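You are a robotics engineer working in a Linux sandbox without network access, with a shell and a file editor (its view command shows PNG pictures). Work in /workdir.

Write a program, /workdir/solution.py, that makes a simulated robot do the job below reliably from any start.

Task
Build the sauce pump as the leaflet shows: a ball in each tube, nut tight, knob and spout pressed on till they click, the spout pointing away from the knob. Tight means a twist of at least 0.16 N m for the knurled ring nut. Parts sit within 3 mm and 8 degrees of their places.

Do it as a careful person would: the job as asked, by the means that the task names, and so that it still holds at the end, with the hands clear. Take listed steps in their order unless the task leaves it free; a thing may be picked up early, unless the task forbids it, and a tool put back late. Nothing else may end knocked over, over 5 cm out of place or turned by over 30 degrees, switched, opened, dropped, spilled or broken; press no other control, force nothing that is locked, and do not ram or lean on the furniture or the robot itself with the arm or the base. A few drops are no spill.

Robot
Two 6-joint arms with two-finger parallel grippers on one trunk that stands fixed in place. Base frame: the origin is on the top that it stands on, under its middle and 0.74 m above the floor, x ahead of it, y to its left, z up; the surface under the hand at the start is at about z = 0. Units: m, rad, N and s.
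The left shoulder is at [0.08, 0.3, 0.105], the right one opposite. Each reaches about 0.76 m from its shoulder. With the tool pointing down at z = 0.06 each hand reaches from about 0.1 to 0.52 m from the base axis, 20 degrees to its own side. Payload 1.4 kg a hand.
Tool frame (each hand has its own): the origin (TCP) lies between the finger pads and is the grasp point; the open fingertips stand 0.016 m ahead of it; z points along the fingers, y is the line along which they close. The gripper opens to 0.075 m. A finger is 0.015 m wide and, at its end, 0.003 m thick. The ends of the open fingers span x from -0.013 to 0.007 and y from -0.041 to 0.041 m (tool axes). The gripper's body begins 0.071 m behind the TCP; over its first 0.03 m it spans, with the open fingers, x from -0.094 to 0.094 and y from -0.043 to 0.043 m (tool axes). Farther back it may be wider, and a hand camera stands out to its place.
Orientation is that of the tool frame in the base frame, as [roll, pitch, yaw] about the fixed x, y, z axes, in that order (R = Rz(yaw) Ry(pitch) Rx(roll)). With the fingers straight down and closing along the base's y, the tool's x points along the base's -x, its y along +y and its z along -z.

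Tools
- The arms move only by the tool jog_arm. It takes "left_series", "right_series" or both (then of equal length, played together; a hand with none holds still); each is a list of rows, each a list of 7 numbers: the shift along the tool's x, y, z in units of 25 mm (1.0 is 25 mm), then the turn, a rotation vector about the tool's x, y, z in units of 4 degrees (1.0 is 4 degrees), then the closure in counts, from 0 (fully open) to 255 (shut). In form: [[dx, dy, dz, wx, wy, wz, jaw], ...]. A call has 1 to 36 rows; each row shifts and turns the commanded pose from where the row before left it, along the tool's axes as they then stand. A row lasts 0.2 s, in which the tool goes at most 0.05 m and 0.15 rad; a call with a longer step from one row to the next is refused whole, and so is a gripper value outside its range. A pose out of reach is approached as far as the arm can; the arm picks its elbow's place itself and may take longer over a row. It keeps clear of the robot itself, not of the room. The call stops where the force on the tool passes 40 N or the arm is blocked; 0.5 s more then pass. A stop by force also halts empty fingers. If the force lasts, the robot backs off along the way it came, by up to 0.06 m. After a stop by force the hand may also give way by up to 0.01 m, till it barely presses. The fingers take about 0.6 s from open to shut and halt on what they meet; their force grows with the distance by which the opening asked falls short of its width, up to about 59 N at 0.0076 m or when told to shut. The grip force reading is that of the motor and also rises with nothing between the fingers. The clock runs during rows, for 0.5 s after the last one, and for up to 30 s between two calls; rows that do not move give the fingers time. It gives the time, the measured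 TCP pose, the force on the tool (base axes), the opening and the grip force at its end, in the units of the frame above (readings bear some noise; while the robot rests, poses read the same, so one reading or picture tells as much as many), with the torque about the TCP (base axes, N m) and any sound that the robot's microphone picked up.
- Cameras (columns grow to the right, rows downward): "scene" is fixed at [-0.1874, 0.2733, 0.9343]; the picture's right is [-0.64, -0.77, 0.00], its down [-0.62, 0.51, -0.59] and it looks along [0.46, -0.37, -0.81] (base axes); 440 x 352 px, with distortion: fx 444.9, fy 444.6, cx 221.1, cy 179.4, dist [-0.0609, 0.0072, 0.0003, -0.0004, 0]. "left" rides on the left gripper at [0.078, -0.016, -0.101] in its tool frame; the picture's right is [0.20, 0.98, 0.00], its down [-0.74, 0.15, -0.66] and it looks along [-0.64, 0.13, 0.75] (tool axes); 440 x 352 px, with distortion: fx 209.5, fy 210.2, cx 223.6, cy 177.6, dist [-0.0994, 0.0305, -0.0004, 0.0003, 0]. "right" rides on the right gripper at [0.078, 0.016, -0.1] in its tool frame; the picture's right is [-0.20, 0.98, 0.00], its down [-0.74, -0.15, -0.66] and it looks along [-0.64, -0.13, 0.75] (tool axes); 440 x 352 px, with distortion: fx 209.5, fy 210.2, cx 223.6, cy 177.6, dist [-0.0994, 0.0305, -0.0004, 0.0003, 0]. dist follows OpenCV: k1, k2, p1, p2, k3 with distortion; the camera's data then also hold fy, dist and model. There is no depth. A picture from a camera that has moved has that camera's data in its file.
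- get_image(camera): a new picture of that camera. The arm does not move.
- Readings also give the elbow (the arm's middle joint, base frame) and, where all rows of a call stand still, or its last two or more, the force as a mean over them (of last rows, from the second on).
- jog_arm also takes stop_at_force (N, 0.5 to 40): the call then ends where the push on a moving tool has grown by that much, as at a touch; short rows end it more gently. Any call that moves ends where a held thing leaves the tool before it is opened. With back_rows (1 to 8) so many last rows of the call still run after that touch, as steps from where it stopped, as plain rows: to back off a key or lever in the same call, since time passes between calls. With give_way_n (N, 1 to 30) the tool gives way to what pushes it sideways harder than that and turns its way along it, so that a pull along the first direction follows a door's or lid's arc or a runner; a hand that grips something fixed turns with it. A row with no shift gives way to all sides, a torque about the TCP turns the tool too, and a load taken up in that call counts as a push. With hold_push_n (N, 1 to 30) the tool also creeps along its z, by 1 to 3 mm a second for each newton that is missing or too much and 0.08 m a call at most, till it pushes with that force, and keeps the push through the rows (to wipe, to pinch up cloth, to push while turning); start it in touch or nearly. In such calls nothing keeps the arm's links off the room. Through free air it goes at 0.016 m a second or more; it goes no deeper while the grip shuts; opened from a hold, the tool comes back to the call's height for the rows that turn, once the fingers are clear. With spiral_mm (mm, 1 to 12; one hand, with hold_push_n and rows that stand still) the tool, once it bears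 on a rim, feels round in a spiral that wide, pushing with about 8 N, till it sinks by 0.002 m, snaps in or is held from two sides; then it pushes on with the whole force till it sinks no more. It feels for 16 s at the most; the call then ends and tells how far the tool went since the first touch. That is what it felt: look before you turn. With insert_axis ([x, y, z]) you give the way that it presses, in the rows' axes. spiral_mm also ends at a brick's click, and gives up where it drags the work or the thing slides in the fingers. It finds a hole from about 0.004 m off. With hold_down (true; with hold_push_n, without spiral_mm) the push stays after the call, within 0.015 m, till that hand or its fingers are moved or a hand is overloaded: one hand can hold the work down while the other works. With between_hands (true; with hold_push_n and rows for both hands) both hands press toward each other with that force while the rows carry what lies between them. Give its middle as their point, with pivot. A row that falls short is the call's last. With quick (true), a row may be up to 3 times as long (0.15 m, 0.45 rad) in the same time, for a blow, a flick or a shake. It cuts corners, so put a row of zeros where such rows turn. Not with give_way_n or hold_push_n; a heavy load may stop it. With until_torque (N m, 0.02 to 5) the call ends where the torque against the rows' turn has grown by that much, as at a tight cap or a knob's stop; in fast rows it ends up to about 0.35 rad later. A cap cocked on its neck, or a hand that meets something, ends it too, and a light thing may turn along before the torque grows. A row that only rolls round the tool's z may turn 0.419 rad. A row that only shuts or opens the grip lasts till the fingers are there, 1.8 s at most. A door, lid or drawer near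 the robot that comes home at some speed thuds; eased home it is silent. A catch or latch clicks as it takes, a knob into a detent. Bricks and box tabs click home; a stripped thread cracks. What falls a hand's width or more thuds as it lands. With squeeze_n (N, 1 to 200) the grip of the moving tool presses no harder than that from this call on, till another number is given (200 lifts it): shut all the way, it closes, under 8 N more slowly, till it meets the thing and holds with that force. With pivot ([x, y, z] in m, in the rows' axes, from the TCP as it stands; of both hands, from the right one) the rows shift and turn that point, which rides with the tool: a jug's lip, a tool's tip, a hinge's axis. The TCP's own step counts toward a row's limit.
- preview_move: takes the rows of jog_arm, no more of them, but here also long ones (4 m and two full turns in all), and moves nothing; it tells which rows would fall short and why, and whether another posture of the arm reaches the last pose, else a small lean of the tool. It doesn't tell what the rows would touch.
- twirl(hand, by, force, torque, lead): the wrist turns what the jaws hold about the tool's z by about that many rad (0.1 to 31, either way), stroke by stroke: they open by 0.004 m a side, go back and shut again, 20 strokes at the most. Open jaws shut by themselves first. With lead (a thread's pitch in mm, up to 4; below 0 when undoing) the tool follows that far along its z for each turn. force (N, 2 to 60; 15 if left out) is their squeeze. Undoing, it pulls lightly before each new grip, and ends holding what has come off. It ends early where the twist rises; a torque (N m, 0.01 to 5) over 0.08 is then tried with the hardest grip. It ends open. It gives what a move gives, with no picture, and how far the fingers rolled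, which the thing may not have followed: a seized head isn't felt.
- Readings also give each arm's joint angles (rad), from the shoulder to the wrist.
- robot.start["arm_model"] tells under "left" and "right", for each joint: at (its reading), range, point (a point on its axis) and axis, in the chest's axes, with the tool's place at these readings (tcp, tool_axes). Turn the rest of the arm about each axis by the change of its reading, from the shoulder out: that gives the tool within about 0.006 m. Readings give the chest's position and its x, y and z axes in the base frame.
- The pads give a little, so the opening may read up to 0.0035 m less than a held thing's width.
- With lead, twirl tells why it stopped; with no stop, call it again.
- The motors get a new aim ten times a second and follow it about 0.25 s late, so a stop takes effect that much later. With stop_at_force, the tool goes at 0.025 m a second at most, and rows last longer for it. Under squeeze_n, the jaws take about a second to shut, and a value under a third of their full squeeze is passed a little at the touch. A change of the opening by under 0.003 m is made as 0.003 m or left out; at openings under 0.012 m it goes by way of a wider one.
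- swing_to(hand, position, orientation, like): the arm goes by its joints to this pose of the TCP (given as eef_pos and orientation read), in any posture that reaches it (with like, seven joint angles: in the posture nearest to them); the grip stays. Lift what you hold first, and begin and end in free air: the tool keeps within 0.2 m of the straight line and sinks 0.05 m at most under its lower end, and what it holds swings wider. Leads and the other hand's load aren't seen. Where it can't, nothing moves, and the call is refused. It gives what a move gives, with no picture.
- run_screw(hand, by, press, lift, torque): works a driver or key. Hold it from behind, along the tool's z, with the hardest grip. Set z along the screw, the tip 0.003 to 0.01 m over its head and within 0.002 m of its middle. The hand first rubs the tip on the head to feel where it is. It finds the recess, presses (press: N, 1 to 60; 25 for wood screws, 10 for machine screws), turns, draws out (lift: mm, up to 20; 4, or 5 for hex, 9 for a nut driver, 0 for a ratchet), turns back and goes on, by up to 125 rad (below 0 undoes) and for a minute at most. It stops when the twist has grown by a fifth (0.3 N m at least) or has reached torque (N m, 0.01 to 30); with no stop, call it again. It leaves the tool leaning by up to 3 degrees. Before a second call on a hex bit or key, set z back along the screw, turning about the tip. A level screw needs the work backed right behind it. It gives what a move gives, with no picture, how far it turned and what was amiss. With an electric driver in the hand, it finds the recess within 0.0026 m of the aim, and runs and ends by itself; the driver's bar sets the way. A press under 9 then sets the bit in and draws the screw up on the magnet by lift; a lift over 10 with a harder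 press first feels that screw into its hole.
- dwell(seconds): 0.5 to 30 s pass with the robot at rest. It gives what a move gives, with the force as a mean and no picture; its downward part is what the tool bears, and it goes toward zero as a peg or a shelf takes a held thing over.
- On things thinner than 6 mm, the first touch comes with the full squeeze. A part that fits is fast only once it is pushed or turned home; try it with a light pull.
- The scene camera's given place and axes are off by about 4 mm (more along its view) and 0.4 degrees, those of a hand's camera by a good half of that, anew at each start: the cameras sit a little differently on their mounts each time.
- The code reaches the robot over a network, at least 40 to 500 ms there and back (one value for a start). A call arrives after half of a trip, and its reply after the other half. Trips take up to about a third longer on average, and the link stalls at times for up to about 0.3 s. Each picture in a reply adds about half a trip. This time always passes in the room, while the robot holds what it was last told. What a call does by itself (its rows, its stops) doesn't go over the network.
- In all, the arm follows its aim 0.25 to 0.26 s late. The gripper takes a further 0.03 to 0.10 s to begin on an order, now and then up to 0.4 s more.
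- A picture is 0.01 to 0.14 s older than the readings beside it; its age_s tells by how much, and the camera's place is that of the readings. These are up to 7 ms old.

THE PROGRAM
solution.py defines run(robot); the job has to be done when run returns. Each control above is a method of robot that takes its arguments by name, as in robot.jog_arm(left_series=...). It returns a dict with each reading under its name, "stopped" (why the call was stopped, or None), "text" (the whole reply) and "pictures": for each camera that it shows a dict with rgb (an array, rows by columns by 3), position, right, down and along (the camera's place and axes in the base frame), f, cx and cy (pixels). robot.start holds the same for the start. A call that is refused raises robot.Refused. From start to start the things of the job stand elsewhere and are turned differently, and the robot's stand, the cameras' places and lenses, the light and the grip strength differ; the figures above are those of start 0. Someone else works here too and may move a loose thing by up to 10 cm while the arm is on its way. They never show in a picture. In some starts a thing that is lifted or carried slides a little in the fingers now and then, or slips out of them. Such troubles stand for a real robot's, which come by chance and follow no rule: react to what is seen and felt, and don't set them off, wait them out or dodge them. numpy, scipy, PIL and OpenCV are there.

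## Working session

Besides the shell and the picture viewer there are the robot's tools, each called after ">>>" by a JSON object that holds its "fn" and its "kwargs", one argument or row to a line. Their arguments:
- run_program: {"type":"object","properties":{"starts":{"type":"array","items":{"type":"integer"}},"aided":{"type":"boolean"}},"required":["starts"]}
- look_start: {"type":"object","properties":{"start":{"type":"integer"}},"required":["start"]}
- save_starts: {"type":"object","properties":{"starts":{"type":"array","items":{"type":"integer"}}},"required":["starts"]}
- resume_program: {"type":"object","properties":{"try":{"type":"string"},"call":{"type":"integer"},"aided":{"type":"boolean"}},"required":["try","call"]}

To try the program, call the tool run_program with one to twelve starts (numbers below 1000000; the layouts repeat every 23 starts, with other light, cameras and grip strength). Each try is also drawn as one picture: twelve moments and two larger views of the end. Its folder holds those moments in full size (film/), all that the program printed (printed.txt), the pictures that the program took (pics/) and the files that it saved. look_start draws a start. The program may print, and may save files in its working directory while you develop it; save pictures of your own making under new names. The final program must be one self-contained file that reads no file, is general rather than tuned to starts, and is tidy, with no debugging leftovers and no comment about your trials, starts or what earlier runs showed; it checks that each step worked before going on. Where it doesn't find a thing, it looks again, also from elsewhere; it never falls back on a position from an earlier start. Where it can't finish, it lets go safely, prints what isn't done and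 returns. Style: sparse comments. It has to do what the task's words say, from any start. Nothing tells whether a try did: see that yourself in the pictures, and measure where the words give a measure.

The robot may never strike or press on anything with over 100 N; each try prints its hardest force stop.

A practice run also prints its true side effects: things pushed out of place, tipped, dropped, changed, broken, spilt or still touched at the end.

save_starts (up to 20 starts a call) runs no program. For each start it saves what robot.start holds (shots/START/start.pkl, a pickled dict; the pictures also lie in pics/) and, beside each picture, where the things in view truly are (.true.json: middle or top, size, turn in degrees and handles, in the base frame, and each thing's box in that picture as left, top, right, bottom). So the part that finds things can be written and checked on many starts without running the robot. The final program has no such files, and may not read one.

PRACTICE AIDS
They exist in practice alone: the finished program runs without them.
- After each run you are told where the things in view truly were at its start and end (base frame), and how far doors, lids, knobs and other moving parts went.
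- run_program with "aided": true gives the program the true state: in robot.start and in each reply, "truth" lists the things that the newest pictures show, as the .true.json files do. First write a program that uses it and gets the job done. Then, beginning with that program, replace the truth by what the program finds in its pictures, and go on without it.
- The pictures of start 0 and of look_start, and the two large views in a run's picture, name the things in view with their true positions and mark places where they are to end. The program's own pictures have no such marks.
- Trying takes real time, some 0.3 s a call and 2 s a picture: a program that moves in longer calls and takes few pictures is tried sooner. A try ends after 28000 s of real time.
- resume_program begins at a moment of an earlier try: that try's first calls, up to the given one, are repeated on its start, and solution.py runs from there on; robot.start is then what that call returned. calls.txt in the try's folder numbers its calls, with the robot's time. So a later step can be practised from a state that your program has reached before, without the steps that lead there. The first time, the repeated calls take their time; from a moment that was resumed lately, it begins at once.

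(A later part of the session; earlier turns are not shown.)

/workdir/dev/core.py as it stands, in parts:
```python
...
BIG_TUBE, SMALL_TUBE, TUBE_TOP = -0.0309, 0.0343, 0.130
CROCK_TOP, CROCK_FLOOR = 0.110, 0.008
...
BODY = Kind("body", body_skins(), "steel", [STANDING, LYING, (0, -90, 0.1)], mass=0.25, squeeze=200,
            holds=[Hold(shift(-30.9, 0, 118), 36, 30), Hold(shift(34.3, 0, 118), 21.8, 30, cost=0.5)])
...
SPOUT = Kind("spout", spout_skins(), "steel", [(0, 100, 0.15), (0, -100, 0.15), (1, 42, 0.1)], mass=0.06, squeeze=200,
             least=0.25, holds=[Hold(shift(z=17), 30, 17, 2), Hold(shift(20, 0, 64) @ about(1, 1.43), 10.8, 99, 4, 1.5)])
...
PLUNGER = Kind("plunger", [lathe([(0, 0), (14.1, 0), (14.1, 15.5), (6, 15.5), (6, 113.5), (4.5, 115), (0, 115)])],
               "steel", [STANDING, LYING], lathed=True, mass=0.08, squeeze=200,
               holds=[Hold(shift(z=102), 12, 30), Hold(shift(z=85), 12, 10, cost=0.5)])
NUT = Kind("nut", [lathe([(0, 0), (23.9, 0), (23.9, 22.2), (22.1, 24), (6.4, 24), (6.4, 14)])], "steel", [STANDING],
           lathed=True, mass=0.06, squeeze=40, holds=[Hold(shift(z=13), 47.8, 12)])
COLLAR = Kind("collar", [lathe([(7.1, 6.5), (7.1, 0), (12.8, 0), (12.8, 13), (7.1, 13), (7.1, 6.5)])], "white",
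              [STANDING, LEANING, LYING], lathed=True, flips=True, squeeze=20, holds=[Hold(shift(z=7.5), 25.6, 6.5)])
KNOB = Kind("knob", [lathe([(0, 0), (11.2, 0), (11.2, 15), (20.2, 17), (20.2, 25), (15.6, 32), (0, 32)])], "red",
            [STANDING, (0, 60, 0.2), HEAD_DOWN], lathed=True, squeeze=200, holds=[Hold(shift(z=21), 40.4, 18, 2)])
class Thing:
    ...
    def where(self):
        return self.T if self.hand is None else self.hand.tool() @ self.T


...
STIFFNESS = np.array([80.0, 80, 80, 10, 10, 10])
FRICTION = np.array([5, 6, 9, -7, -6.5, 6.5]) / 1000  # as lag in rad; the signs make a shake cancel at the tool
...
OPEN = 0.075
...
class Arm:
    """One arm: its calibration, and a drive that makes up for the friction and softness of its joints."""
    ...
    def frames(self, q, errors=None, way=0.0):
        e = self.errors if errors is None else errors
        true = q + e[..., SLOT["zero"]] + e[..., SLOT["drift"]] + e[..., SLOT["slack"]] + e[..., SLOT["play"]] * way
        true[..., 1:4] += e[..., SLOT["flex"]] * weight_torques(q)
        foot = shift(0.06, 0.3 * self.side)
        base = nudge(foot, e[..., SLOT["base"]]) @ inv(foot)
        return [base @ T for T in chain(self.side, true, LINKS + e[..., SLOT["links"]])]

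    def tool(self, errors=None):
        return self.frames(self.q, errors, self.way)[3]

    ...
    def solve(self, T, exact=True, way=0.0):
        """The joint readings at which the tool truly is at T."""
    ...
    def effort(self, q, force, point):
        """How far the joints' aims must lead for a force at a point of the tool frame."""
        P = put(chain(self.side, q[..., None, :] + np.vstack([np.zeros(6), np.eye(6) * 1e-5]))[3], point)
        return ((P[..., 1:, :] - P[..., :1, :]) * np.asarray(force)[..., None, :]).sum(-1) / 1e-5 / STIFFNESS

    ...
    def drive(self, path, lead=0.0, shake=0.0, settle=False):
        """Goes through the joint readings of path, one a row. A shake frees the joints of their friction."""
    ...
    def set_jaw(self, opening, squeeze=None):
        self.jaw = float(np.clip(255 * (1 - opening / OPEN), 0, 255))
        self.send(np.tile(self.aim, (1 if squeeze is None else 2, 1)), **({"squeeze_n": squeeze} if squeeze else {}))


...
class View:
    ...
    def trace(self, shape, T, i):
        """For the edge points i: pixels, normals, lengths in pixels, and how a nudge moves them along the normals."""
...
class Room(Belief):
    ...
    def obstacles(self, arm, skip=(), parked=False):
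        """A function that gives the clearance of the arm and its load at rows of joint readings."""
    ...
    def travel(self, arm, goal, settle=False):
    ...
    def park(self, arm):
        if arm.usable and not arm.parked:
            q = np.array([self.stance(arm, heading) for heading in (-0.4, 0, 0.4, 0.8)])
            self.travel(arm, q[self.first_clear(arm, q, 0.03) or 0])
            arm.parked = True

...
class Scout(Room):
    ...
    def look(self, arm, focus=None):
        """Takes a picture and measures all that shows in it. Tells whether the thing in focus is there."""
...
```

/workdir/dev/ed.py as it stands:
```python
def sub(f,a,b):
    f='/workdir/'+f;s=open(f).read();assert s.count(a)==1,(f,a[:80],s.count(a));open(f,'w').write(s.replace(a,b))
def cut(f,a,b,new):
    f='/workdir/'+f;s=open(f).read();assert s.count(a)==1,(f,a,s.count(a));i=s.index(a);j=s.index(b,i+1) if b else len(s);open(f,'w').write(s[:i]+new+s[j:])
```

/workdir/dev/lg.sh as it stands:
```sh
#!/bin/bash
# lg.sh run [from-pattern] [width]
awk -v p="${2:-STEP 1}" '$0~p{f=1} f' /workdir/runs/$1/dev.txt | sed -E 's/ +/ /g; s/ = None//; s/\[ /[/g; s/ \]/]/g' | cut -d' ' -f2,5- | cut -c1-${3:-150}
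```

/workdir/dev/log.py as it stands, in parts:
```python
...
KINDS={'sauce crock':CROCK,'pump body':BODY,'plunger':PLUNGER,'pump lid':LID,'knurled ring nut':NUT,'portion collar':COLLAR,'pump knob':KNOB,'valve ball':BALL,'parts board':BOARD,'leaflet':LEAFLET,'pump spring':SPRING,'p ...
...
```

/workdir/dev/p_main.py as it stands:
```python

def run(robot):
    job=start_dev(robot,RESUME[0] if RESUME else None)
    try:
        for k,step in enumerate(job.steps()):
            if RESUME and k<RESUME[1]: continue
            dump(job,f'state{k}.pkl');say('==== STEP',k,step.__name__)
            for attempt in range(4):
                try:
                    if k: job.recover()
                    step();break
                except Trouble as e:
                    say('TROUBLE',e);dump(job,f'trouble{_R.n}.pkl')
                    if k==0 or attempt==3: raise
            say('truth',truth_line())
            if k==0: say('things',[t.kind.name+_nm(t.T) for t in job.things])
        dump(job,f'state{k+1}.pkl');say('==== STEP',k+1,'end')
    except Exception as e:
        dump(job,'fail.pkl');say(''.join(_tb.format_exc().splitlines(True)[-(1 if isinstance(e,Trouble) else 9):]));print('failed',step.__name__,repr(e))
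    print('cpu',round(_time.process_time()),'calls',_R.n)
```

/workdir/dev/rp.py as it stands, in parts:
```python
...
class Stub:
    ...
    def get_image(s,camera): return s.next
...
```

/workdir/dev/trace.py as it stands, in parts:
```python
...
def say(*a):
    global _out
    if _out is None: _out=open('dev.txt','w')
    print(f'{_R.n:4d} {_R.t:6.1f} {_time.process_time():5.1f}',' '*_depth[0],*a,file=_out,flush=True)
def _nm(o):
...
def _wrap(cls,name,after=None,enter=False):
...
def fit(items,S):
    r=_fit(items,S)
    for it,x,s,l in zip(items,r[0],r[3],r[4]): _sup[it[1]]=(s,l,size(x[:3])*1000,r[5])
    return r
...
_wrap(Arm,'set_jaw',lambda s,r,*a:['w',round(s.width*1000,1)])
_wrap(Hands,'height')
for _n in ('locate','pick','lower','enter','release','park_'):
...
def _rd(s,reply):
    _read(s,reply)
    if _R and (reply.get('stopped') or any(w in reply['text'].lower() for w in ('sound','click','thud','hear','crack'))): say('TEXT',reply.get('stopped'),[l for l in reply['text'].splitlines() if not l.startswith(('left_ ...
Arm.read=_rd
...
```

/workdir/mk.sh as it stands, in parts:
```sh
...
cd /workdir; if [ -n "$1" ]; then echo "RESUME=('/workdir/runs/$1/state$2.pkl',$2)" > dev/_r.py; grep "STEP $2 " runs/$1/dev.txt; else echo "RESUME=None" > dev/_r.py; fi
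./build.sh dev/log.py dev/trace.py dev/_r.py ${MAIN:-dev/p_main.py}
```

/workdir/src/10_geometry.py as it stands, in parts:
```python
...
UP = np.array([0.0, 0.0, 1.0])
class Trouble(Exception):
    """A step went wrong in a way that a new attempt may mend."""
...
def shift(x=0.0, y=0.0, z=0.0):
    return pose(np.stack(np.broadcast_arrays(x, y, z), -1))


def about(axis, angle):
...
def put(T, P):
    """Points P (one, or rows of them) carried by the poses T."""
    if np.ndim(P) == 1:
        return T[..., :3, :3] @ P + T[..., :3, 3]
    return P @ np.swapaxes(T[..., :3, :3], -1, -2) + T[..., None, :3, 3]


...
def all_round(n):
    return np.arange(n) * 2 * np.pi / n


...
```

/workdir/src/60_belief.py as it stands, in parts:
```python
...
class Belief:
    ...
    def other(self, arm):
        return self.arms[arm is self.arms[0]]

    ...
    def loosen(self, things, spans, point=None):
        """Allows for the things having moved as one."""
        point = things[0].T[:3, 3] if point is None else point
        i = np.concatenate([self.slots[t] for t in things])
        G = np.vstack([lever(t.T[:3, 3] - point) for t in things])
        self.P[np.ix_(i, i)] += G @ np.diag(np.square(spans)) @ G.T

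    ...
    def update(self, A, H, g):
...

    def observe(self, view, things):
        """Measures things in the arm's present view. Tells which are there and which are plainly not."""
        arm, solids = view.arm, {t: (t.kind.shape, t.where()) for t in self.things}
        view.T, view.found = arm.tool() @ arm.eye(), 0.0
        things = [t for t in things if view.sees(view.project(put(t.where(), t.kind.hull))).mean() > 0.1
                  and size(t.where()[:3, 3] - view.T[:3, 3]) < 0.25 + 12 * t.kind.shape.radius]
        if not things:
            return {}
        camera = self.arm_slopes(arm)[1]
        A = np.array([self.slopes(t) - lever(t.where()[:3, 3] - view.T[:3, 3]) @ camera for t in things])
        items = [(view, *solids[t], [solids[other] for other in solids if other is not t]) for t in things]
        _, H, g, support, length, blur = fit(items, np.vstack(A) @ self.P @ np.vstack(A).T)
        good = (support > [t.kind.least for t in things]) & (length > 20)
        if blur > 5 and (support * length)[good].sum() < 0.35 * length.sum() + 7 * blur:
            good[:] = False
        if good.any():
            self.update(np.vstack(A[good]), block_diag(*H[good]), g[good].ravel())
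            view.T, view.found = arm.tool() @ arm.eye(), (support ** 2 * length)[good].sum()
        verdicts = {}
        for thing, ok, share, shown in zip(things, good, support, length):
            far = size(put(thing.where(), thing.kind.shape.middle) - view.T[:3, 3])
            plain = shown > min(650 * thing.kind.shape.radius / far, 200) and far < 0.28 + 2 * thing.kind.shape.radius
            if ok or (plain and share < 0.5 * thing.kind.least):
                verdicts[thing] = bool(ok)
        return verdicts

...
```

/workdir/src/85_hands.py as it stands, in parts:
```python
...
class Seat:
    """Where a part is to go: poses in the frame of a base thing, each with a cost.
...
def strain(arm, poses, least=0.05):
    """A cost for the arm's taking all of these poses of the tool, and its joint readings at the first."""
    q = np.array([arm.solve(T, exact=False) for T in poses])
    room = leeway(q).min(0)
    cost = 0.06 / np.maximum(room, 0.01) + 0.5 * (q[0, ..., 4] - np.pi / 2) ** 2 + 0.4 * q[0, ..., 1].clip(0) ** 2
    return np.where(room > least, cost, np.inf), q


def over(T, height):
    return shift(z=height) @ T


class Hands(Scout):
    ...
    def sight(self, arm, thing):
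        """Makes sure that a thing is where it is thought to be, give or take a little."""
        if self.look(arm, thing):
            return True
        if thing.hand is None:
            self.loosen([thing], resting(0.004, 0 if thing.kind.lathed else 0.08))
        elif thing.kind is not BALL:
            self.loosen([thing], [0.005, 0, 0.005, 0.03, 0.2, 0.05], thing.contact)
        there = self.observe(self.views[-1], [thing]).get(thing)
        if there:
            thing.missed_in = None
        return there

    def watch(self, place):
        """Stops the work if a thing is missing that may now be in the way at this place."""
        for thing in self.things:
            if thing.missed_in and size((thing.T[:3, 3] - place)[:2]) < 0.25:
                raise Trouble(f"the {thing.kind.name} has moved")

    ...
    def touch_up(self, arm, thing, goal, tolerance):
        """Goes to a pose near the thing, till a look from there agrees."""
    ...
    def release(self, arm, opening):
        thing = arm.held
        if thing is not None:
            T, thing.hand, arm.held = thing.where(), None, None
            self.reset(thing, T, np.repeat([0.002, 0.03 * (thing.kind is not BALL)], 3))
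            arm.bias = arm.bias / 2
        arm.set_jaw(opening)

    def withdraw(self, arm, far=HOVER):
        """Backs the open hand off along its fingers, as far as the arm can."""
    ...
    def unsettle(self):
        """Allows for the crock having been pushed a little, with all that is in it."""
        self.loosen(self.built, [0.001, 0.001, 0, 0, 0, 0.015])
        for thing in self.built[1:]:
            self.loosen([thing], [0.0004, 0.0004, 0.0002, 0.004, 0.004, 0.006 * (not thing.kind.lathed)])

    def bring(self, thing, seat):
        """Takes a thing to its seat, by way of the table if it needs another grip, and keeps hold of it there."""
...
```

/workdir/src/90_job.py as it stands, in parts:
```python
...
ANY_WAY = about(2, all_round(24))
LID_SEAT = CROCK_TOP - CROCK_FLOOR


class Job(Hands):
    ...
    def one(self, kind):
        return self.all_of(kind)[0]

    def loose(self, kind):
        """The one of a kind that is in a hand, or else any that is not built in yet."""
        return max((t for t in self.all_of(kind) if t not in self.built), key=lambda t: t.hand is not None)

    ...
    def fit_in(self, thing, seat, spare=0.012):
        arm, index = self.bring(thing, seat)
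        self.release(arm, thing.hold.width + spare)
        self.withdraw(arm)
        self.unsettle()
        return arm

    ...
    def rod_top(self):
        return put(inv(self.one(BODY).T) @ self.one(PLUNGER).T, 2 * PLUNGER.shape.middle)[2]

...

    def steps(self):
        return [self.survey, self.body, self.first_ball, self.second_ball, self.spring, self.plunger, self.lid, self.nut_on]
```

```bash
cd /workdir; awk '/STEP 9/{f=1} f' runs/018_start1/dev.txt | grep -vE "reach|look" | cut -c1-4,18- | sed -E 's/plunger [^|]*\| //; s/ t0//g; s/ +/ /g' | cut -c1-230 | head -52
```

```text
 73 ==== STEP 9 x
 83 crock [0.19, -0.102] 0.0 y50 | body [0.188, -0.103] 0.008 y-132 | lid [0.189, -0.102] 0.11 y-130 | nut [0.209, -0.08] 0.123 y-48
 84 set_jaw 0 40 = None w 45.8
 87 0 twist 0.04 lag [ -3. -6. -4. 14. -12. 5.] turned 0.0 crock [0.19, -0.102] 0.0 y50 | body [0.188, -0.103] 0.008 y-132 | lid [0.189, -0.102] 0.11 y-130 | nut [0.208, -0.079] 0.123 y-49
 90 30 twist 0.159 lag [ -3. 2. -11. 2. -1. 14.] turned -29.6 crock [0.19, -0.102] 0.0 y50 | body [0.188, -0.103] 0.008 y-132 | lid [0.189, -0.102] 0.11 y-130 | nut [0.209, -0.079] 0.122 y-78
 93 60 twist 0.138 lag [-5. -7. 1. 13. -6. 10.] turned -59.7 crock [0.19, -0.102] 0.0 y50 | body [0.188, -0.102] 0.008 y-132 | lid [0.189, -0.102] 0.11 y-130 | nut [0.209, -0.079] 0.122 y-109
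 96 68 twist 0.163 lag [ -3. -10. 6. 18. -6. 11.] turned -67.8 crock [0.19, -0.102] 0.0 y50 | body [0.188, -0.102] 0.008 y-132 | lid [0.189, -0.102] 0.11 y-130 | nut [0.209, -0.079] 0.122 y-116
 99 72 twist 0.211 lag [ -2. -11. 7. 17. -5. 16.] turned -71.5 crock [0.19, -0.102] 0.0 y50 | body [0.188, -0.102] 0.008 y-132 | lid [0.189, -0.102] 0.11 y-130 | nut [0.209, -0.079] 0.122 y-120
 102 76 twist 0.285 lag [ -5. -10. 6. 18. -6. 21.] turned -75.1 crock [0.19, -0.102] 0.0 y50 | body [0.188, -0.102] 0.008 y-132 | lid [0.189, -0.102] 0.11 y-130 | nut [0.209, -0.079] 0.122 y-124
 105 80 twist 0.314 lag [ -7. -13. 9. 16. -10. 21.] turned -79.0 crock [0.19, -0.102] 0.0 y50 | body [0.188, -0.102] 0.008 y-132 | lid [0.189, -0.102] 0.11 y-130 | nut [0.209, -0.079] 0.122 y-128
 108 84 twist 0.372 lag [ -6. -13. 9. 16. -8. 27.] turned -82.7 crock [0.19, -0.102] 0.0 y50 | body [0.188, -0.102] 0.008 y-132 | lid [0.189, -0.102] 0.11 y-130 | nut [0.209, -0.079] 0.122 y-131
 111 88 twist 0.465 lag [ -6. -12. 7. 18. -8. 37.] turned -86.1 crock [0.19, -0.102] 0.0 y50 | body [0.188, -0.103] 0.008 y-132 | lid [0.189, -0.102] 0.11 y-130 | nut [0.209, -0.079] 0.122 y-135
 114 92 twist 0.455 lag [-6. -7. 3. 22. -9. 39.] turned -90.0 crock [0.19, -0.102] 0.0 y50 | body [0.188, -0.103] 0.008 y-132 | lid [0.189, -0.102] 0.11 y-130 | nut [0.209, -0.079] 0.122 y-139
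 116 set_jaw 0.060 = None w 59.8
 118 crock [0.19, -0.102] 0.0 y50 | body [0.188, -0.103] 0.008 y-132 | lid [0.189, -0.102] 0.11 y-130 | nut [0.209, -0.08] 0.122 y-139
 123 crock [0.19, -0.102] 0.0 y50 | body [0.188, -0.103] 0.008 y-132 | lid [0.189, -0.102] 0.11 y-130 | nut [0.209, -0.08] 0.122 y-139
 124 set_jaw 0 40 = None w 45.8
 127 0 twist -0.125 lag [-1. -8. 14. 3. 6. -6.] turned -0.1 crock [0.19, -0.102] 0.0 y50 | body [0.188, -0.102] 0.008 y-131 | lid [0.189, -0.102] 0.11 y-130 | nut [0.208, -0.079] 0.122 y-138 t1
 130 3 twist 0.388 lag [-4. 1. -5. -5. 8. 36.] turned -1.3 crock [0.19, -0.102] 0.0 y50 | body [0.188, -0.102] 0.008 y-132 | lid [0.189, -0.102] 0.11 y-130 | nut [0.208, -0.079] 0.122 y-139
 133 6 twist 0.44 lag [-8. 3. -6. -4. 5. 39.] turned -4.0 crock [0.19, -0.102] 0.0 y50 | body [0.188, -0.102] 0.008 y-132 t1 | lid [0.189, -0.102] 0.11 y-131 | nut [0.208, -0.079] 0.122 y-142 t1
 136 9 twist 0.477 lag [-5. 4. -8. -2. 7. 43.] turned -6.7 crock [0.19, -0.102] 0.0 y50 | body [0.188, -0.103] 0.008 y-132 | lid [0.189, -0.102] 0.11 y-131 | nut [0.208, -0.079] 0.122 y-145 t1
 139 12 twist 0.626 lag [-8. 5. -9. -3. 6. 58.] turned -8.7 crock [0.19, -0.102] 0.0 y50 | body [0.188, -0.103] 0.008 y-132 t1 | lid [0.189, -0.102] 0.11 y-131 | nut [0.208, -0.079] 0.122 y-147 t1
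 142 15 twist 1.006 lag [-12. 5. -10. -5. 9. 97.] turned -9.3 crock [0.19, -0.102] 0.0 y50 | body [0.188, -0.103] 0.008 y-132 | lid [0.189, -0.102] 0.11 y-131 | nut [0.208, -0.079] 0.122 y-147
 145 18 twist 0.916 lag [-11. 2. -8. -3. 4. 89.] turned -12.8 crock [0.19, -0.102] 0.0 y50 | body [0.188, -0.103] 0.008 y-132 | lid [0.189, -0.102] 0.11 y-131 | nut [0.209, -0.08] 0.122 y-147
 148 21 twist 0.832 lag [-10. -0. -7. -1. 4. 82.] turned -16.3 crock [0.19, -0.102] 0.0 y50 | body [0.188, -0.103] 0.008 y-132 | lid [0.189, -0.102] 0.11 y-131 | nut [0.209, -0.08] 0.122 y-147
 151 24 twist 0.701 lag [-9. -3. -6. -1. 3. 69.] turned -20.1 crock [0.19, -0.102] 0.0 y50 | body [0.188, -0.103] 0.008 y-132 | lid [0.189, -0.102] 0.11 y-131 | nut [0.209, -0.08] 0.122 y-147
 154 27 twist 0.529 lag [-7. -5. -4. 1. 2. 53.] turned -24.1 crock [0.19, -0.102] 0.0 y50 | body [0.188, -0.103] 0.008 y-132 | lid [0.189, -0.102] 0.11 y-131 | nut [0.209, -0.08] 0.122 y-147
 157 30 twist 0.343 lag [-5. -8. -1. 11. -2. 35.] turned -28.2 crock [0.19, -0.102] 0.0 y50 | body [0.188, -0.103] 0.008 y-132 | lid [0.189, -0.102] 0.11 y-131 | nut [0.209, -0.08] 0.122 y-147
 160 33 twist 0.709 lag [-9. -6. -4. 6. 2. 71.] turned -29.0 crock [0.19, -0.102] 0.0 y50 | body [0.188, -0.103] 0.008 y-132 | lid [0.189, -0.102] 0.11 y-131 | nut [0.209, -0.08] 0.122 y-147
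 163 36 twist 0.952 lag [-12. -6. -4. 8. 3. 96.] turned -30.4 crock [0.19, -0.102] 0.0 y50 | body [0.188, -0.103] 0.008 y-132 | lid [0.189, -0.102] 0.11 y-131 | nut [0.209, -0.08] 0.122 y-147
 166 39 twist 0.904 lag [-13. -6. -3. 6. -1. 90.] turned -33.7 crock [0.19, -0.102] 0.0 y50 | body [0.188, -0.103] 0.008 y-132 | lid [0.189, -0.102] 0.11 y-131 | nut [0.209, -0.08] 0.122 y-147
 169 42 twist 0.822 lag [-11. -6. -2. 9. -1. 82.] turned -37.2 crock [0.19, -0.102] 0.0 y50 | body [0.188, -0.103] 0.008 y-132 | lid [0.189, -0.102] 0.11 y-131 | nut [0.209, -0.08] 0.122 y-147
 172 45 twist 0.819 lag [-10. -8. -1. 12. -0. 82.] turned -40.3 crock [0.19, -0.102] 0.0 y50 | body [0.188, -0.103] 0.008 y-132 | lid [0.189, -0.102] 0.11 y-131 | nut [0.209, -0.08] 0.122 y-147
 175 48 twist 0.749 lag [-12. -9. -0. 14. -3. 73.] turned -43.7 crock [0.19, -0.102] 0.0 y50 | body [0.188, -0.103] 0.008 y-132 | lid [0.189, -0.102] 0.11 y-131 | nut [0.209, -0.08] 0.122 y-147
 178 51 twist 0.704 lag [-11. -10. -0. 17. -3. 68.] turned -47.1 crock [0.19, -0.102] 0.0 y50 | body [0.188, -0.103] 0.008 y-132 | lid [0.189, -0.102] 0.11 y-131 | nut [0.209, -0.08] 0.122 y-147
 181 54 twist 0.561 lag [ -9. -12. 1. 18. -6. 53.] turned -51.0 crock [0.19, -0.102] 0.0 y50 | body [0.188, -0.103] 0.008 y-132 | lid [0.189, -0.102] 0.11 y-131 | nut [0.209, -0.08] 0.122 y-147
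 184 57 twist 0.539 lag [ -8. -14. 3. 20. -5. 50.] turned -54.2 crock [0.19, -0.102] 0.0 y50 | body [0.188, -0.103] 0.008 y-132 | lid [0.189, -0.102] 0.11 y-131 | nut [0.209, -0.08] 0.122 y-147
 186 set_jaw 0.060 = None w 60.2
 188 crock [0.19, -0.102] 0.0 y50 | body [0.188, -0.103] 0.008 y-132 | lid [0.189, -0.102] 0.11 y-131 | nut [0.209, -0.08] 0.122 y-147
 193 crock [0.19, -0.102] 0.0 y50 | body [0.188, -0.103] 0.008 y-132 | lid [0.189, -0.102] 0.11 y-131 | nut [0.209, -0.08] 0.122 y-147
```

```bash
cd /workdir
PYTHONPATH=dev python - <<'E'
from ed import *
f='src/60_belief.py'
sub(f,'''    def observe(self, view, things):
        """Measures things in the arm's present view. Tells which are there and which are plainly not."""''','''    def observe(self, view, things, sure=False):
        """Measures things in the arm's present view. Tells which are there and which are plainly not.

        If they are sure to be there, it searches harder and takes the best fit.
        """''')
sub(f,'''        _, H, g, support, length, blur = fit(items, np.vstack(A) @ self.P @ np.vstack(A).T)
''','''        fits = [fit(items, np.vstack(A) @ self.P @ np.vstack(A).T) for _ in range(5 if sure else 1)]
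        _, H, g, support, length, blur = max(fits, key=lambda each: (each[3] - 0.15) @ each[4])
''')
sub(f,"        if blur > 5 and (support","        if blur > 5 and not sure and (support")
f='src/85_hands.py'
sub(f,"there = self.observe(self.views[-1], [thing]).get(thing)","there = self.observe(self.views[-1], [thing], thing.hand is not None).get(thing)")
sub(f,'''            self.look(arm, thing)
            self.watch(arm.tool()[:3, 3])
''','''            self.look(arm, thing)
            thing.missed_in = None
            self.watch(arm.tool()[:3, 3])
''')
f='src/90_job.py'
cut(f,'    def steps(self):','        return [self.survey','''    def strokes(self, centre, width, turns, near=None):
        """The best arm, and its tool's poses about a point, to grip something upright and turn it through these angles."""
        options = []
        for arm in (a for a in self.arms if a.usable):
            clearance = self.obstacles(arm, parked=True)
            for tilt in np.radians(np.arange(-36, 37, 6)):
                G = about(2, (all_round(48) if near is None else near)[:, None] + turns) @ about(1, np.pi + tilt) @ shift(0.002)
                W = shift(*centre) @ G
                cost, q = strain(arm, [W, W @ shift(z=-0.02)])
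                cost = cost.mean(1) + 3 * abs(tilt)
                smooth = abs(np.diff(q[0], axis=1)).max((1, 2), initial=0) < 0.4
                for i in np.argsort(np.where(smooth, cost, np.inf))[:4]:
                    if smooth[i] and np.isfinite(cost[i]) and clearance(arm.solve(W[i]), width + 0.014).min() > 0:
                        options.append((cost[i], arm, G[i]))
                        break
        if not options:
            raise Trouble("no hand can grip from above")
        return min(options, key=lambda option: option[0])[1:]

    def come_over(self, arm, thing, T, opening):
        self.park(self.other(arm))
        arm.jaw = 255 * (1 - opening / OPEN)
        self.travel(arm, arm.solve(T @ shift(z=-0.02)))
        self.sight(arm, thing)
        self.watch(T[:3, 3])

    def tighten(self):
        nut, body = self.one(NUT), self.one(BODY)

        def centre():
            return np.r_[put(body.T, np.array([BIG_TUBE, 0, TUBE_TOP]))[:2], nut.T[2, 3] + 0.025]

        arm, G = self.strokes(centre(), 0.048, np.radians(np.linspace(0, -90, 13)))
        self.come_over(arm, nut, shift(*centre()) @ G[0], OPEN)
        for _ in range(22):
            self.touch_up(arm, nut, lambda: shift(*centre()) @ G[0], 0.0015)
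            arm.set_jaw(0, 30)
            if abs(arm.width - 0.046) > 0.004:
                arm.set_jaw(OPEN)
                raise Trouble("the fingers missed the nut")
            try:
                twist, done = self.stroke(arm, arm.solve(shift(*centre()) @ G))
            finally:
                arm.set_jaw(0.062)
                self.unsettle()
                self.loosen([nut], [0, 0, 0.001, 0, 0, 0])
            if twist > TIGHT:
                break
            arm.drive(arm.solve(shift(*centre()) @ G[done::-2]))
        else:
            raise Trouble("the nut does not come tight")
        self.withdraw(arm)
        self.sight(arm, nut)

    def stroke(self, arm, path):
        """Turns along the path, pressing lightly, till the twist has twice been high. Returns that twist and how far it got."""
        lead, done, twists = arm.effort(path, -5 * UP, np.zeros(3)), 0, [0.0, 0.0]
        while done < len(path) - 1 and min(twists[-2:]) <= TIGHT:
            part = slice(done + 1, done + (2 if twists[-1] > 0.1 else 4))
            arm.drive(path[part], lead[part])
            done += len(path[part])
            twists.append(STIFFNESS[5] * (-arm.side * (arm.aim - lead[done] - arm.q)[5] - FRICTION[5]))
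        arm.drive(arm.q)
        arm.trail = []
        return min(twists[-2:]), done

    def onto_rod(self, thing, z):
        top = self.rod_top()
        return Seat(self.one(BODY), shift(BIG_TUBE, 0, z) @ ANY_WAY, top - z, guide=self.one(PLUNGER))

    def collar(self):
        collar = self.loose(COLLAR)
        z = NUT_TOP + 0.013 * sum(t.kind is COLLAR for t in self.built)
        arm = self.fit_in(collar, self.onto_rod(collar, z + 0.001), 0.01)
        self.loosen([collar], [0.001, 0.001, 0.002, 0.01, 0.01, 0])
        self.built.append(collar)
        self.sight(arm, collar)

    def press(self, arm, point):
        """Pushes straight down at a point of the tool frame, ever harder, till it clicks."""
        start, arm.heard = arm.frames(arm.goal)[3], ""
        for force in np.arange(4, 38, 2):
            sunk = put(arm.tool(), point)[2] - put(start, point)[2]
            path = arm.solve(over(start, np.full(4, sunk)))
            arm.drive(path, arm.effort(path, -force * UP, point), shake=1.0)
            if "click" in arm.heard:
                break
        path = arm.solve(over(start, np.linspace(sunk, 0, 6)))
        arm.drive(path, arm.effort(path, np.outer(np.linspace(-force, 0, 6), UP), point))
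        return "click" in arm.heard

    def knob(self):
        knob = self.one(KNOB)
        arm, _ = self.bring(knob, self.onto_rod(knob, self.rod_top() - 0.007))
        clicked = self.press(arm, knob.T[:3, 3])
        self.release(arm, 0.056)
        self.withdraw(arm)
        self.built.append(knob)
        self.unsettle()
        self.loosen([knob], [0.001, 0.001, 0.006, 0.01, 0.01, 0])
        self.sight(arm, knob)

    def spout_on(self):
        spout, turns = self.one(SPOUT), np.radians(np.arange(-130, 131, 10))
        seat = Seat(self.one(BODY), shift(SMALL_TUBE, 0, TUBE_TOP - 0.012) @ about(2, turns), 0.012, cost=0.3 * abs(turns))
        arm = self.fit_in(spout, seat, 0.01)
        self.built.append(spout)
        self.loosen([spout], [0.001, 0.001, 0.004, 0.03, 0.03, 0.08])
        self.sight(arm, spout)

    def steps(self):
''')
sub(f,'self.lid, self.nut_on]','self.lid, self.nut_on,\n                self.tighten, self.collar, self.collar, self.knob, self.spout_on]')
sub(f,'LID_SEAT = CROCK_TOP - CROCK_FLOOR\n','LID_SEAT, NUT_TOP = CROCK_TOP - CROCK_FLOOR, 0.138\nTIGHT = 0.3\n')
f='dev/trace.py'
sub(f,"_wrap(Hands,'height')","""_wrap(Hands,'height');_wrap(Job,'stroke');_wrap(Job,'strokes',lambda s,r,*a:[_nm(r[1][0])]);_wrap(Job,'press',enter=True)""")
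sub(f,"say('TEXT',reply.get('stopped'),[l for l in reply['text'].splitlines() if not l.startswith(('left_','right_','chest','time'))])","say('TEXT',reply.get('stopped'),[l for l in reply['text'].splitlines() if l.startswith('heard')])")
E
cat dev/ed.py; grep -n "def steps" -A4 src/90_job.py; grep -n "def shift" -A8 src/10_geometry.py
cat > dev/x_knob.py <<'E'
def tr(job,arm,kinds):
    job.robot.get_image(camera='scene');a=dict((o['name'],o) for o in _R.last)
    job.robot.get_image(camera=arm.name);a.update((o['name'],o) for o in _R.last)
    return ' | '.join(f"{KINDS[n].name} {o['centre'][:2]} {o['foot_top_z'][0]} y{o['yaw']:.0f} t{o['tilt']}" for n,o in a.items() if KINDS.get(n) in kinds)
_drive=Arm.drive
def _press(job,arm,point):
    def d(s,path,lead=0.0,**k):
        _drive(s,path,lead,**k);say('press z',round(put(s.tool(),point)[2]*1000,1),(put(s.tool(),point)[:2]*1000).round(1),s.heard,tr(job,s,(BODY,PLUNGER,KNOB,SPOUT)))
    Arm.drive=d
    try: return _p0(job,arm,point)
    finally: Arm.drive=_drive
_p0=Job.press;Job.press=_press
E
cat dev/x_knob.py dev/p_main.py > dev/_m.py; MAIN=dev/_m.py ./mk.sh 016_start1 8
```

```text
def sub(f,a,b):
    f='/workdir/'+f;s=open(f).read();assert s.count(a)==1,(f,a[:80],s.count(a));open(f,'w').write(s.replace(a,b))
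def cut(f,a,b,new):
    f='/workdir/'+f;s=open(f).read();assert s.count(a)==1,(f,a,s.count(a));i=s.index(a);j=s.index(b,i+1) if b else len(s);open(f,'w').write(s[:i]+new+s[j:])
225:    def steps(self):
226-        return [self.survey, self.body, self.first_ball, self.second_ball, self.spring, self.plunger, self.lid, self.nut_on,
227-                self.tighten, self.collar, self.collar, self.knob, self.spout_on]
42:def shift(x=0.0, y=0.0, z=0.0):
43-    return pose(np.stack(np.broadcast_arrays(x, y, z), -1))
44-
45-
46-def about(axis, angle):
47-    T = np.zeros(np.shape(angle) + (4, 4))
48-    i, j = (axis + 1) % 3, (axis + 2) % 3
49-    T[..., axis, axis] = T[..., 3, 3] = 1
50-    T[..., i, i] = T[..., j, j] = np.cos(angle)
 233  486.7  60.1  ==== STEP 8 end
```

>>> {"fn": "resume_program", "kwargs": {
  "try": "016_start1",
  "call": 233,
  "aided": true
}}

```text
start 1: the program ran to its end; ended at 1028 s after 356 calls; force stops 0; side effects: none; picture: runs/019_start1/film.png
truly, at the start (base frame, m): sauce crock middle [0.19, -0.102, 0.055], turned 50.0 degrees; pump body middle [0.305, 0.081, 0.065], turned -131.0 degrees; valve ball middle [0.349, -0.37, 0.017], turned 20.0 degrees; pump spring middle [0.224, -0.308, 0.025], turned 148.0 degrees; plunger middle [0.311, -0.005, 0.058], turned -42.0 degrees; pump lid middle [0.276, 0.254, 0.009], turned -22.0 degrees; portion collar middle [0.557, -0.436, 0.007], turned 0.0 degrees; portion collar middle [0.478, -0.4, 0.007], turned -137.0 degrees; knurled ring nut middle [0.101, -0.012, 0.012], turned 134.0 degrees; pump knob middle [0.524, -0.301, 0.016], turned -75.0 degrees; pump spout middle [0.524, -0.566, 0.013], turned -133.0 degrees; parts board middle [0.364, -0.368,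 0.014], turned -77.0 degrees
truly, at the end (base frame, m): sauce crock middle [0.19, -0.102, 0.055], turned 50.0 degrees; pump body middle [0.188, -0.103, 0.073], turned -132.0 degrees; plunger middle [0.209, -0.08, 0.148], turned -66.0 degrees; pump lid middle [0.189, -0.1, 0.119], turned -132.0 degrees; portion collar middle [0.209, -0.08, 0.166], turned 73.0 degrees; portion collar middle [0.209, -0.08, 0.153], turned -67.0 degrees; knurled ring nut middle [0.209, -0.08, 0.134], turned -146.0 degrees; pump knob middle [0.209, -0.08, 0.209], turned -28.0 degrees; pump spout middle [0.134, -0.127, 0.159], turned 179.0 degrees; parts board middle [0.364, -0.368, 0.014], turned -77.0 degrees
cpu 13 calls 356
```

```bash
cd /workdir; dev/lg.sh 019_start1 "STEP 8" 200 | grep -vE "reach|set_jaw 0.062|set_jaw 0 30|look right nut" | head -120
```

```text
0 ==== STEP 8 tighten
1 strokes . 0.048 . = (right .) T[0.3 -1.9 -0.4]l168y-83
17 stroke right . = (0.079 12)
29 stroke right . = (0.100 12)
41 stroke right . = (0.093 12)
53 stroke right . = (0.087 12)
70 stroke right . = (0.066 12)
84 stroke right . = (0.103 12)
97 stroke right . = (0.087 12)
110 stroke right . = (0.078 12)
124 stroke right . = (0.127 12)
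138 stroke right . = (0.152 12)
152 stroke right . = (0.118 12)
168 stroke right . = (0.277 12)
176 stroke right . = (0.309 4)
179 truth crock [0.19, -0.102] [0.0, 0.11] y50 t0 | body [0.188, -0.103] [0.008, 0.138] y-132 t0 | plunger [0.209, -0.08] [0.09, 0.205] y-65 t0 | lid [0.189, -0.102] [0.11, 0.128] y-131 t0 | nut [0.20
179 ==== STEP 9 collar
180 plan collar seat = (right T[-1.7 -6.3 18.1]l158y-105 . 0.046 seat 7) T[-1.7 -6.3 18.1]l158y-105
180 > pick right collar T[-1.7 -6.3 18.1]l158y-105 . 0.046
182 look right collar = True boar+95 knob+61 coll+62 spou+42 coll+81/0.4mm
185 look right collar = True boar+92 knob+68 coll+59 spou+39 coll+73/0.4mm
187 look right collar = True boar+84 knob+71 coll+57 spou+36 coll+67/0.2mm
188 set_jaw 0 20 w 24.0
190 look right collar = True boar+95 knob+66 coll+70 spou+34 coll+69/0.5mm held T[1.6 -0. 19.4]l156y-104
190 plan collar seat = (right T[-1.7 -6.1 18.4]l156y-105 . 0.000 seat 7) T[-1.7 -6.1 18.4]l156y-105
190 > lower right seat 7
192 look right collar = True leaf+94 lid+64 plun+46 nut+48 coll+50/0.1mm held T[1.7 -0.1 19.4]l156y-104
197 look right collar = True leaf+96 lid+69 plun+54 nut+49 coll+53/0.1mm held T[1.7 -0.1 19.4]l156y-104
200 look right collar = True leaf+94 lid+70 plun+52 nut+51 coll+51/0.1mm held T[1.7 -0.1 19.4]l156y-104
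202 look right collar = True leaf+95 lid+72 plun+56 nut+54 coll+51/0.1mm held T[1.7 -0.2 19.5]l156y-104
202 > enter right seat 7
203 height right seat 7 = 0.055
203 enter right seat 7 = True
203 height right seat 7 = 0.055
204 height right seat 7 = 0.004
204 > release right 0.036
205 set_jaw 0.036 w 35.8
207 look right collar = True leaf+96 boar+72 knob+50 lid+61 body+38 plun+33 nut+59 coll+49/3.6mm
207 truth crock [0.19, -0.102] [0.0, 0.11] y50 t0 | body [0.188, -0.103] [0.008, 0.138] y-132 t0 | plunger [0.209, -0.08] [0.09, 0.205] y-65 t0 | lid [0.189, -0.102] [0.11, 0.128] y-131 t0 | collar [0
207 ==== STEP 10 collar
207 plan collar seat = (right T[-3.3 -5.7 18.1]l158y-120 . 0.046 seat 8) T[-3.3 -5.7 18.1]l158y-120
207 > pick right collar T[-3.3 -5.7 18.1]l158y-120 . 0.046
209 look right collar = True knob+46 spou+38 coll+78/0.4mm
214 look right collar = True spou+36 coll+80/0.4mm
219 look right collar = True spou+38 coll+57/0.5mm
220 set_jaw 0 20 w 24.0
222 look right collar = True spou+41 coll+75/0.7mm held T[2.8 -0.1 19.4]l156y-118
222 plan collar seat = (right T[-2.8 -4.7 18.8]l156y-120 . 0.000 seat 8) T[-2.8 -4.7 18.8]l156y-120
222 > lower right seat 8
224 look right collar = True leaf+95 lid+74 plun+41 nut+55 coll+48 coll+48/0.2mm held T[2.9 -0.1 19.3]l155y-118
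229 look right collar = True leaf+95 lid+73 plun+45 nut+55 coll+50 coll+53/0.1mm held T[2.8 -0.1 19.4]l156y-118
229 > enter right seat 8
230 height right seat 8 = 0.041
230 enter right seat 8 = True
230 height right seat 8 = 0.041
231 height right seat 8 = 0.001
231 > release right 0.036
232 set_jaw 0.036 w 36.2
234 look right collar = True leaf+96 boar+71 knob+45 lid+64 body+46 nut+64 coll+51 coll+36/1.6mm
234 truth crock [0.19, -0.102] [0.0, 0.11] y50 t0 | body [0.188, -0.103] [0.008, 0.138] y-132 t0 | plunger [0.209, -0.08] [0.09, 0.205] y-65 t0 | lid [0.189, -0.102] [0.11, 0.128] y-131 t0 | collar [0
234 ==== STEP 11 knob
234 plan knob seat = (right T[-2.4 -1.4 21.7]l150y-150 . 0.060 seat 10) T[-2.4 -1.4 21.7]l150y-150
234 > pick right knob T[-2.4 -1.4 21.7]l150y-150 . 0.060
236 look right knob = True leaf+95 spou+36 knob+62/0.2mm
241 look right knob = True leaf+88 spou+52 knob+70/0.3mm
246 look right knob = True knob+70/0.9mm
247 set_jaw 0 200 w 40.3
249 look right knob = True leaf+97 knob+75/0.4mm held T[8.5 -0.3 18.7]l150y-146
249 plan knob seat = (right T[-1.7 -0.9 20.4]l150y-150 . 0.000 seat 10) T[-1.7 -0.9 20.4]l150y-150
249 > lower right seat 10
251 look right knob = True leaf+95 lid+64 plun+34 nut+61 coll+38 coll+38 knob+78/0.1mm held T[8.5 -0.3 18.7]l150y-146
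255 look right knob = True leaf+95 lid+70 plun+43 nut+65 coll+36 coll+36 knob+74/0.1mm held T[8.6 -0.2 18.6]l150y-146
258 look right knob = True leaf+95 lid+66 plun+43 nut+62 coll+34 coll+34 knob+71/0.0mm held T[8.6 -0.2 18.6]l150y-146
258 > enter right seat 10
259 height right seat 10 = 0.001
259 enter right seat 10 = True
259 height right seat 10 = 0.001
260 height right seat 10 = 0.000
260 > press right .
263 press z 196.2 [206. -81.1] body [0.188, -0.103] 0.008 y-132 t0 | plunger [0.208, -0.081] 0.09 y-66 t2 | knob [0.207, -0.081] 0.195 y-28 t2 | spout [0.524, -0.566] -0.013 y-133 t106
266 press z 194.6 [208.4 -79.1] body [0.188, -0.103] 0.008 y-132 t0 | plunger [0.209, -0.079] 0.09 y-66 t0 | knob [0.209, -0.079] 0.194 y-28 t1 | spout [0.524, -0.566] -0.013 y-133 t106
269 press z 194.4 [207.8 -78.8] body [0.188, -0.103] 0.008 y-132 t0 | plunger [0.209, -0.079] 0.09 y-66 t0 | knob [0.209, -0.079] 0.194 y-28 t1 | spout [0.524, -0.566] -0.013 y-133 t106
272 press z 194.2 [208.1 -79.1] body [0.188, -0.103] 0.008 y-132 t0 | plunger [0.209, -0.079] 0.09 y-66 t0 | knob [0.209, -0.079] 0.194 y-28 t1 | spout [0.524, -0.566] -0.013 y-133 t106
275 press z 193.7 [207.6 -79.2] body [0.188, -0.103] 0.008 y-132 t0 | plunger [0.209, -0.079] 0.09 y-66 t0 | knob [0.209, -0.079] 0.194 y-29 t1 | spout [0.524, -0.566] -0.013 y-133 t106
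278 press z 193.3 [207.8 -79.6] body [0.188, -0.103] 0.008 y-132 t0 | plunger [0.209, -0.079] 0.09 y-66 t0 | knob [0.209, -0.079] 0.194 y-29 t1 | spout [0.524, -0.566] -0.013 y-133 t106
281 press z 192.7 [207.1 -80.5] body [0.188, -0.103] 0.008 y-132 t0 | plunger [0.209, -0.08] 0.09 y-66 t0 | knob [0.209, -0.079] 0.194 y-29 t1 | spout [0.524, -0.566] -0.013 y-133 t106
282 TEXT None ['heard: snap']
284 press z 190.3 [206.9 -80.3] heard: snap body [0.188, -0.103] 0.008 y-132 t0 | plunger [0.209, -0.079] 0.09 y-66 t0 | knob [0.209, -0.079] 0.193 y-29 t1 | spout [0.524, -0.566] -0.013 y-133 t106
287 press z 189.0 [207.2 -81.1] heard: snap body [0.188, -0.103] 0.008 y-132 t0 | plunger [0.209, -0.08] 0.09 y-66 t1 | knob [0.208, -0.08] 0.193 y-29 t1 | spout [0.524, -0.566] -0.013 y-133 t106
290 press z 187.2 [206.8 -82.] heard: snap body [0.188, -0.103] 0.008 y-132 t0 | plunger [0.209, -0.08] 0.09 y-66 t0 | knob [0.208, -0.08] 0.193 y-29 t1 | spout [0.524, -0.566] -0.013 y-133 t106
293 press z 186.8 [206.5 -81.9] heard: snap body [0.188, -0.103] 0.008 y-132 t0 | plunger [0.209, -0.08] 0.09 y-66 t1 | knob [0.208, -0.08] 0.193 y-29 t1 | spout [0.524, -0.566] -0.013 y-133 t106
296 press z 186.7 [206.8 -82.2] heard: snap body [0.188, -0.103] 0.008 y-132 t0 | plunger [0.209, -0.08] 0.09 y-66 t0 | knob [0.208, -0.08] 0.193 y-29 t1 | spout [0.524, -0.566] -0.013 y-133 t106
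299 press z 186.2 [206.9 -82.1] heard: snap body [0.188, -0.103] 0.008 y-132 t0 | plunger [0.209, -0.08] 0.09 y-66 t0 | knob [0.208, -0.08] 0.193 y-29 t0 | spout [0.524, -0.566] -0.013 y-133 t106
302 press z 185.9 [207.4 -82.4] heard: snap body [0.188, -0.103] 0.008 y-132 t0 | plunger [0.209, -0.08] 0.09 y-66 t0 | knob [0.209, -0.08] 0.193 y-29 t0 | spout [0.524, -0.566] -0.013 y-133 t106
305 press z 185.8 [207.1 -82.1] heard: snap body [0.188, -0.103] 0.008 y-132 t0 | plunger [0.209, -0.08] 0.09 y-66 t0 | knob [0.209, -0.079] 0.193 y-29 t0 | spout [0.524, -0.566] -0.013 y-133 t106
308 press z 185.5 [207.6 -82.2] heard: snap body [0.188, -0.103] 0.008 y-132 t0 | plunger [0.209, -0.079] 0.09 y-66 t0 | knob [0.209, -0.079] 0.193 y-29 t0 | spout [0.524, -0.566] -0.013 y-133 t106
311 press z 185.4 [207.1 -82.1] heard: snap body [0.188, -0.103] 0.008 y-132 t0 | plunger [0.209, -0.079] 0.09 y-66 t0 | knob [0.209, -0.079] 0.193 y-29 t0 | spout [0.524, -0.566] -0.013 y-133 t106
314 press z 199.9 [209.1 -77.5] heard: snap body [0.188, -0.103] 0.008 y-132 t0 | plunger [0.209, -0.079] 0.096 y-66 t1 | knob [0.21, -0.078] 0.199 y-29 t1 | spout [0.524, -0.566] -0.013 y-133 t106
314 press right . = False
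314 > release right 0.056
315 set_jaw 0.056 w 56.0
317 look right knob = True leaf+93 lid+58 nut+57 coll+44 coll+44 knob+72/7.2mm
317 truth crock [0.19, -0.102] [0.0, 0.11] y50 t0 | body [0.188, -0.103] [0.008, 0.138] y-132 t0 | plunger [0.209, -0.08] [0.09, 0.205] y-66 t0 | lid [0.189, -0.102] [0.11, 0.128] y-131 t0 | collar [0
317 ==== STEP 12 spout_on
317 plan spout seat = (right T[0. 1.1 19.6]l113y-92 . 0.050 seat 8) T[0. 1.1 19.6]l113y-92
317 > pick right spout T[0. 1.1 19.6]l113y-92 . 0.050
319 look right spout = True spou+34/1.7mm
324 look right spout 
328 look right spout = True spou+27/2.1mm
329 set_jaw 0 200 w 28.8
331 look right spout = True spou+51/1.1mm held T[-17.1 -0.4 7.2]l114y-90
331 plan spout seat = (right T[-0. -0.4 18.5]l114y-90 . 0.000 seat 8) T[-0. -0.4 18.5]l114y-90
331 > lower right seat 8
334 look right spout = True knob+49 lid+61 plun+46 nut+56 coll+35 coll+35 spou+49/0.3mm held T[-16.8 -0.4 7.2]l114y-90
338 look right spout = True knob+63 lid+58 plun+54 nut+51 coll+35 coll+35 spou+51/0.2mm held T[-16.7 -0.4 7.1]l114y-90
340 look right spout = True knob+57 lid+58 plun+54 nut+52 coll+33 coll+33 spou+53/0.1mm held T[-16.6 -0.4 7.1]l114y-90
340 > enter right seat 8
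341 height right seat 8 = 0.007
341 enter right seat 8 = True
341 height right seat 8 = 0.007
```

```bash
cd /workdir; dev/lg.sh 019_start1 "341.*enter right seat 8 = True" 900 | head -30; cd dev; export OMP_NUM_THREADS=1 OPENBLAS_NUM_THREADS=1; python sh.py 019_start1 228 229 258 319 328 331 340 356 -x1.0 -n3
```

```text
341 enter right seat 8 = True
341 height right seat 8 = 0.007
342 height right seat 8 = 0.007
342 !! lower the spout sticks
342 TROUBLE the spout sticks
343 plan spout seat = (right T[-0.1 -0.4 18.]l114y-90 . 0.000 seat 8) T[-0.1 -0.4 18.]l114y-90
343 > lower right seat 8
345 look right spout = True knob+57 lid+58 plun+59 nut+59 coll+34 coll+34 spou+50/0.1mm held T[-16.5 -0.4 7.]l114y-90
349 reach T[166.8 -127.1 160.3]l115y90 0.001 miss [0.9 0.2 0.2] bias [19. -38. -2. -2. 2. 40.]
350 look right spout = True knob+69 lid+57 plun+56 nut+57 coll+32 coll+32 spou+55/0.0mm held T[-16.5 -0.4 7.]l115y-90
350 > enter right seat 8
351 height right seat 8 = 0.012
352 height right seat 8 = 0.004
352 enter right seat 8 = True
352 height right seat 8 = 0.004
353 height right seat 8 = 0.005
353 > release right 0.040
354 set_jaw 0.040 w 39.7
356 look right spout = True knob+89 lid+55 plun+61 nut+49 coll+33 coll+33 spou+50/7.9mm
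356 truth crock [0.19, -0.102] [0.0, 0.11] y50 t0 | body [0.188, -0.103] [0.008, 0.138] y-132 t0 | plunger [0.209, -0.08] [0.09, 0.205] y-66 t0 | lid [0.189, -0.1] [0.11, 0.128] y-132 t0 | collar [0.209, -0.08] [0.159, 0.172] y73 t0 | collar [0.209, -0.08] [0.146, 0.159] y-67 t0 | nut [0.209, -0.08] [0.122, 0.146] y-146 t0 | knob [0.209, -0.08] [0.193, 0.225] y-28 t0 | spout [0.134, -0.127] [0.121, 0.197] y179 t0
356 ==== STEP 13 endTraceback (most recent call last):
  File "/workdir/dev/sh.py", line 19, in <module>
    pic=list(L[n][2]['pictures'].values())[0]
        ~~~~~~~~~~~~~~~~~~~~~~~~~~~~~~~~~~^^^
IndexError: list index out of range
```

View /workdir/v/a.png

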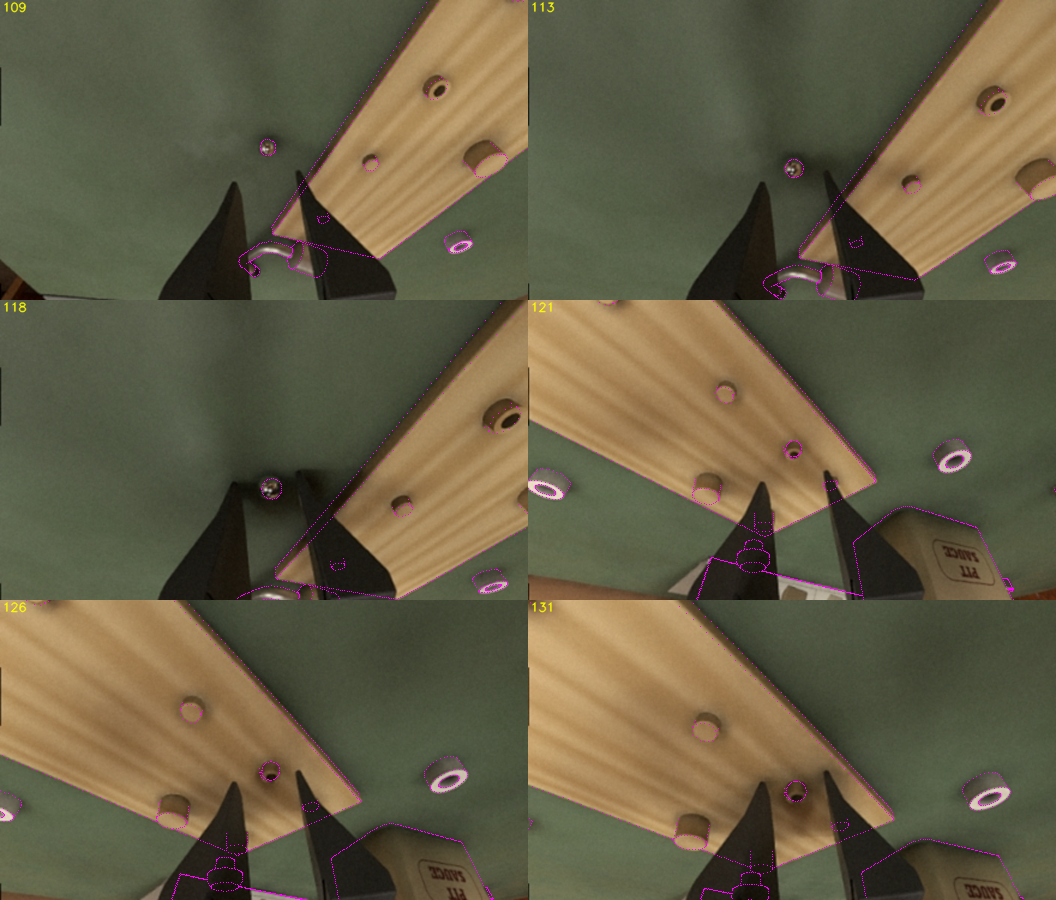

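```bash
cd /workdir/dev; export OMP_NUM_THREADS=1 OPENBLAS_NUM_THREADS=1; python sh.py 019_start1 229 258 319 328 331 340 350 356 317 -x1.0 -n3
```

```text
(no output)
```

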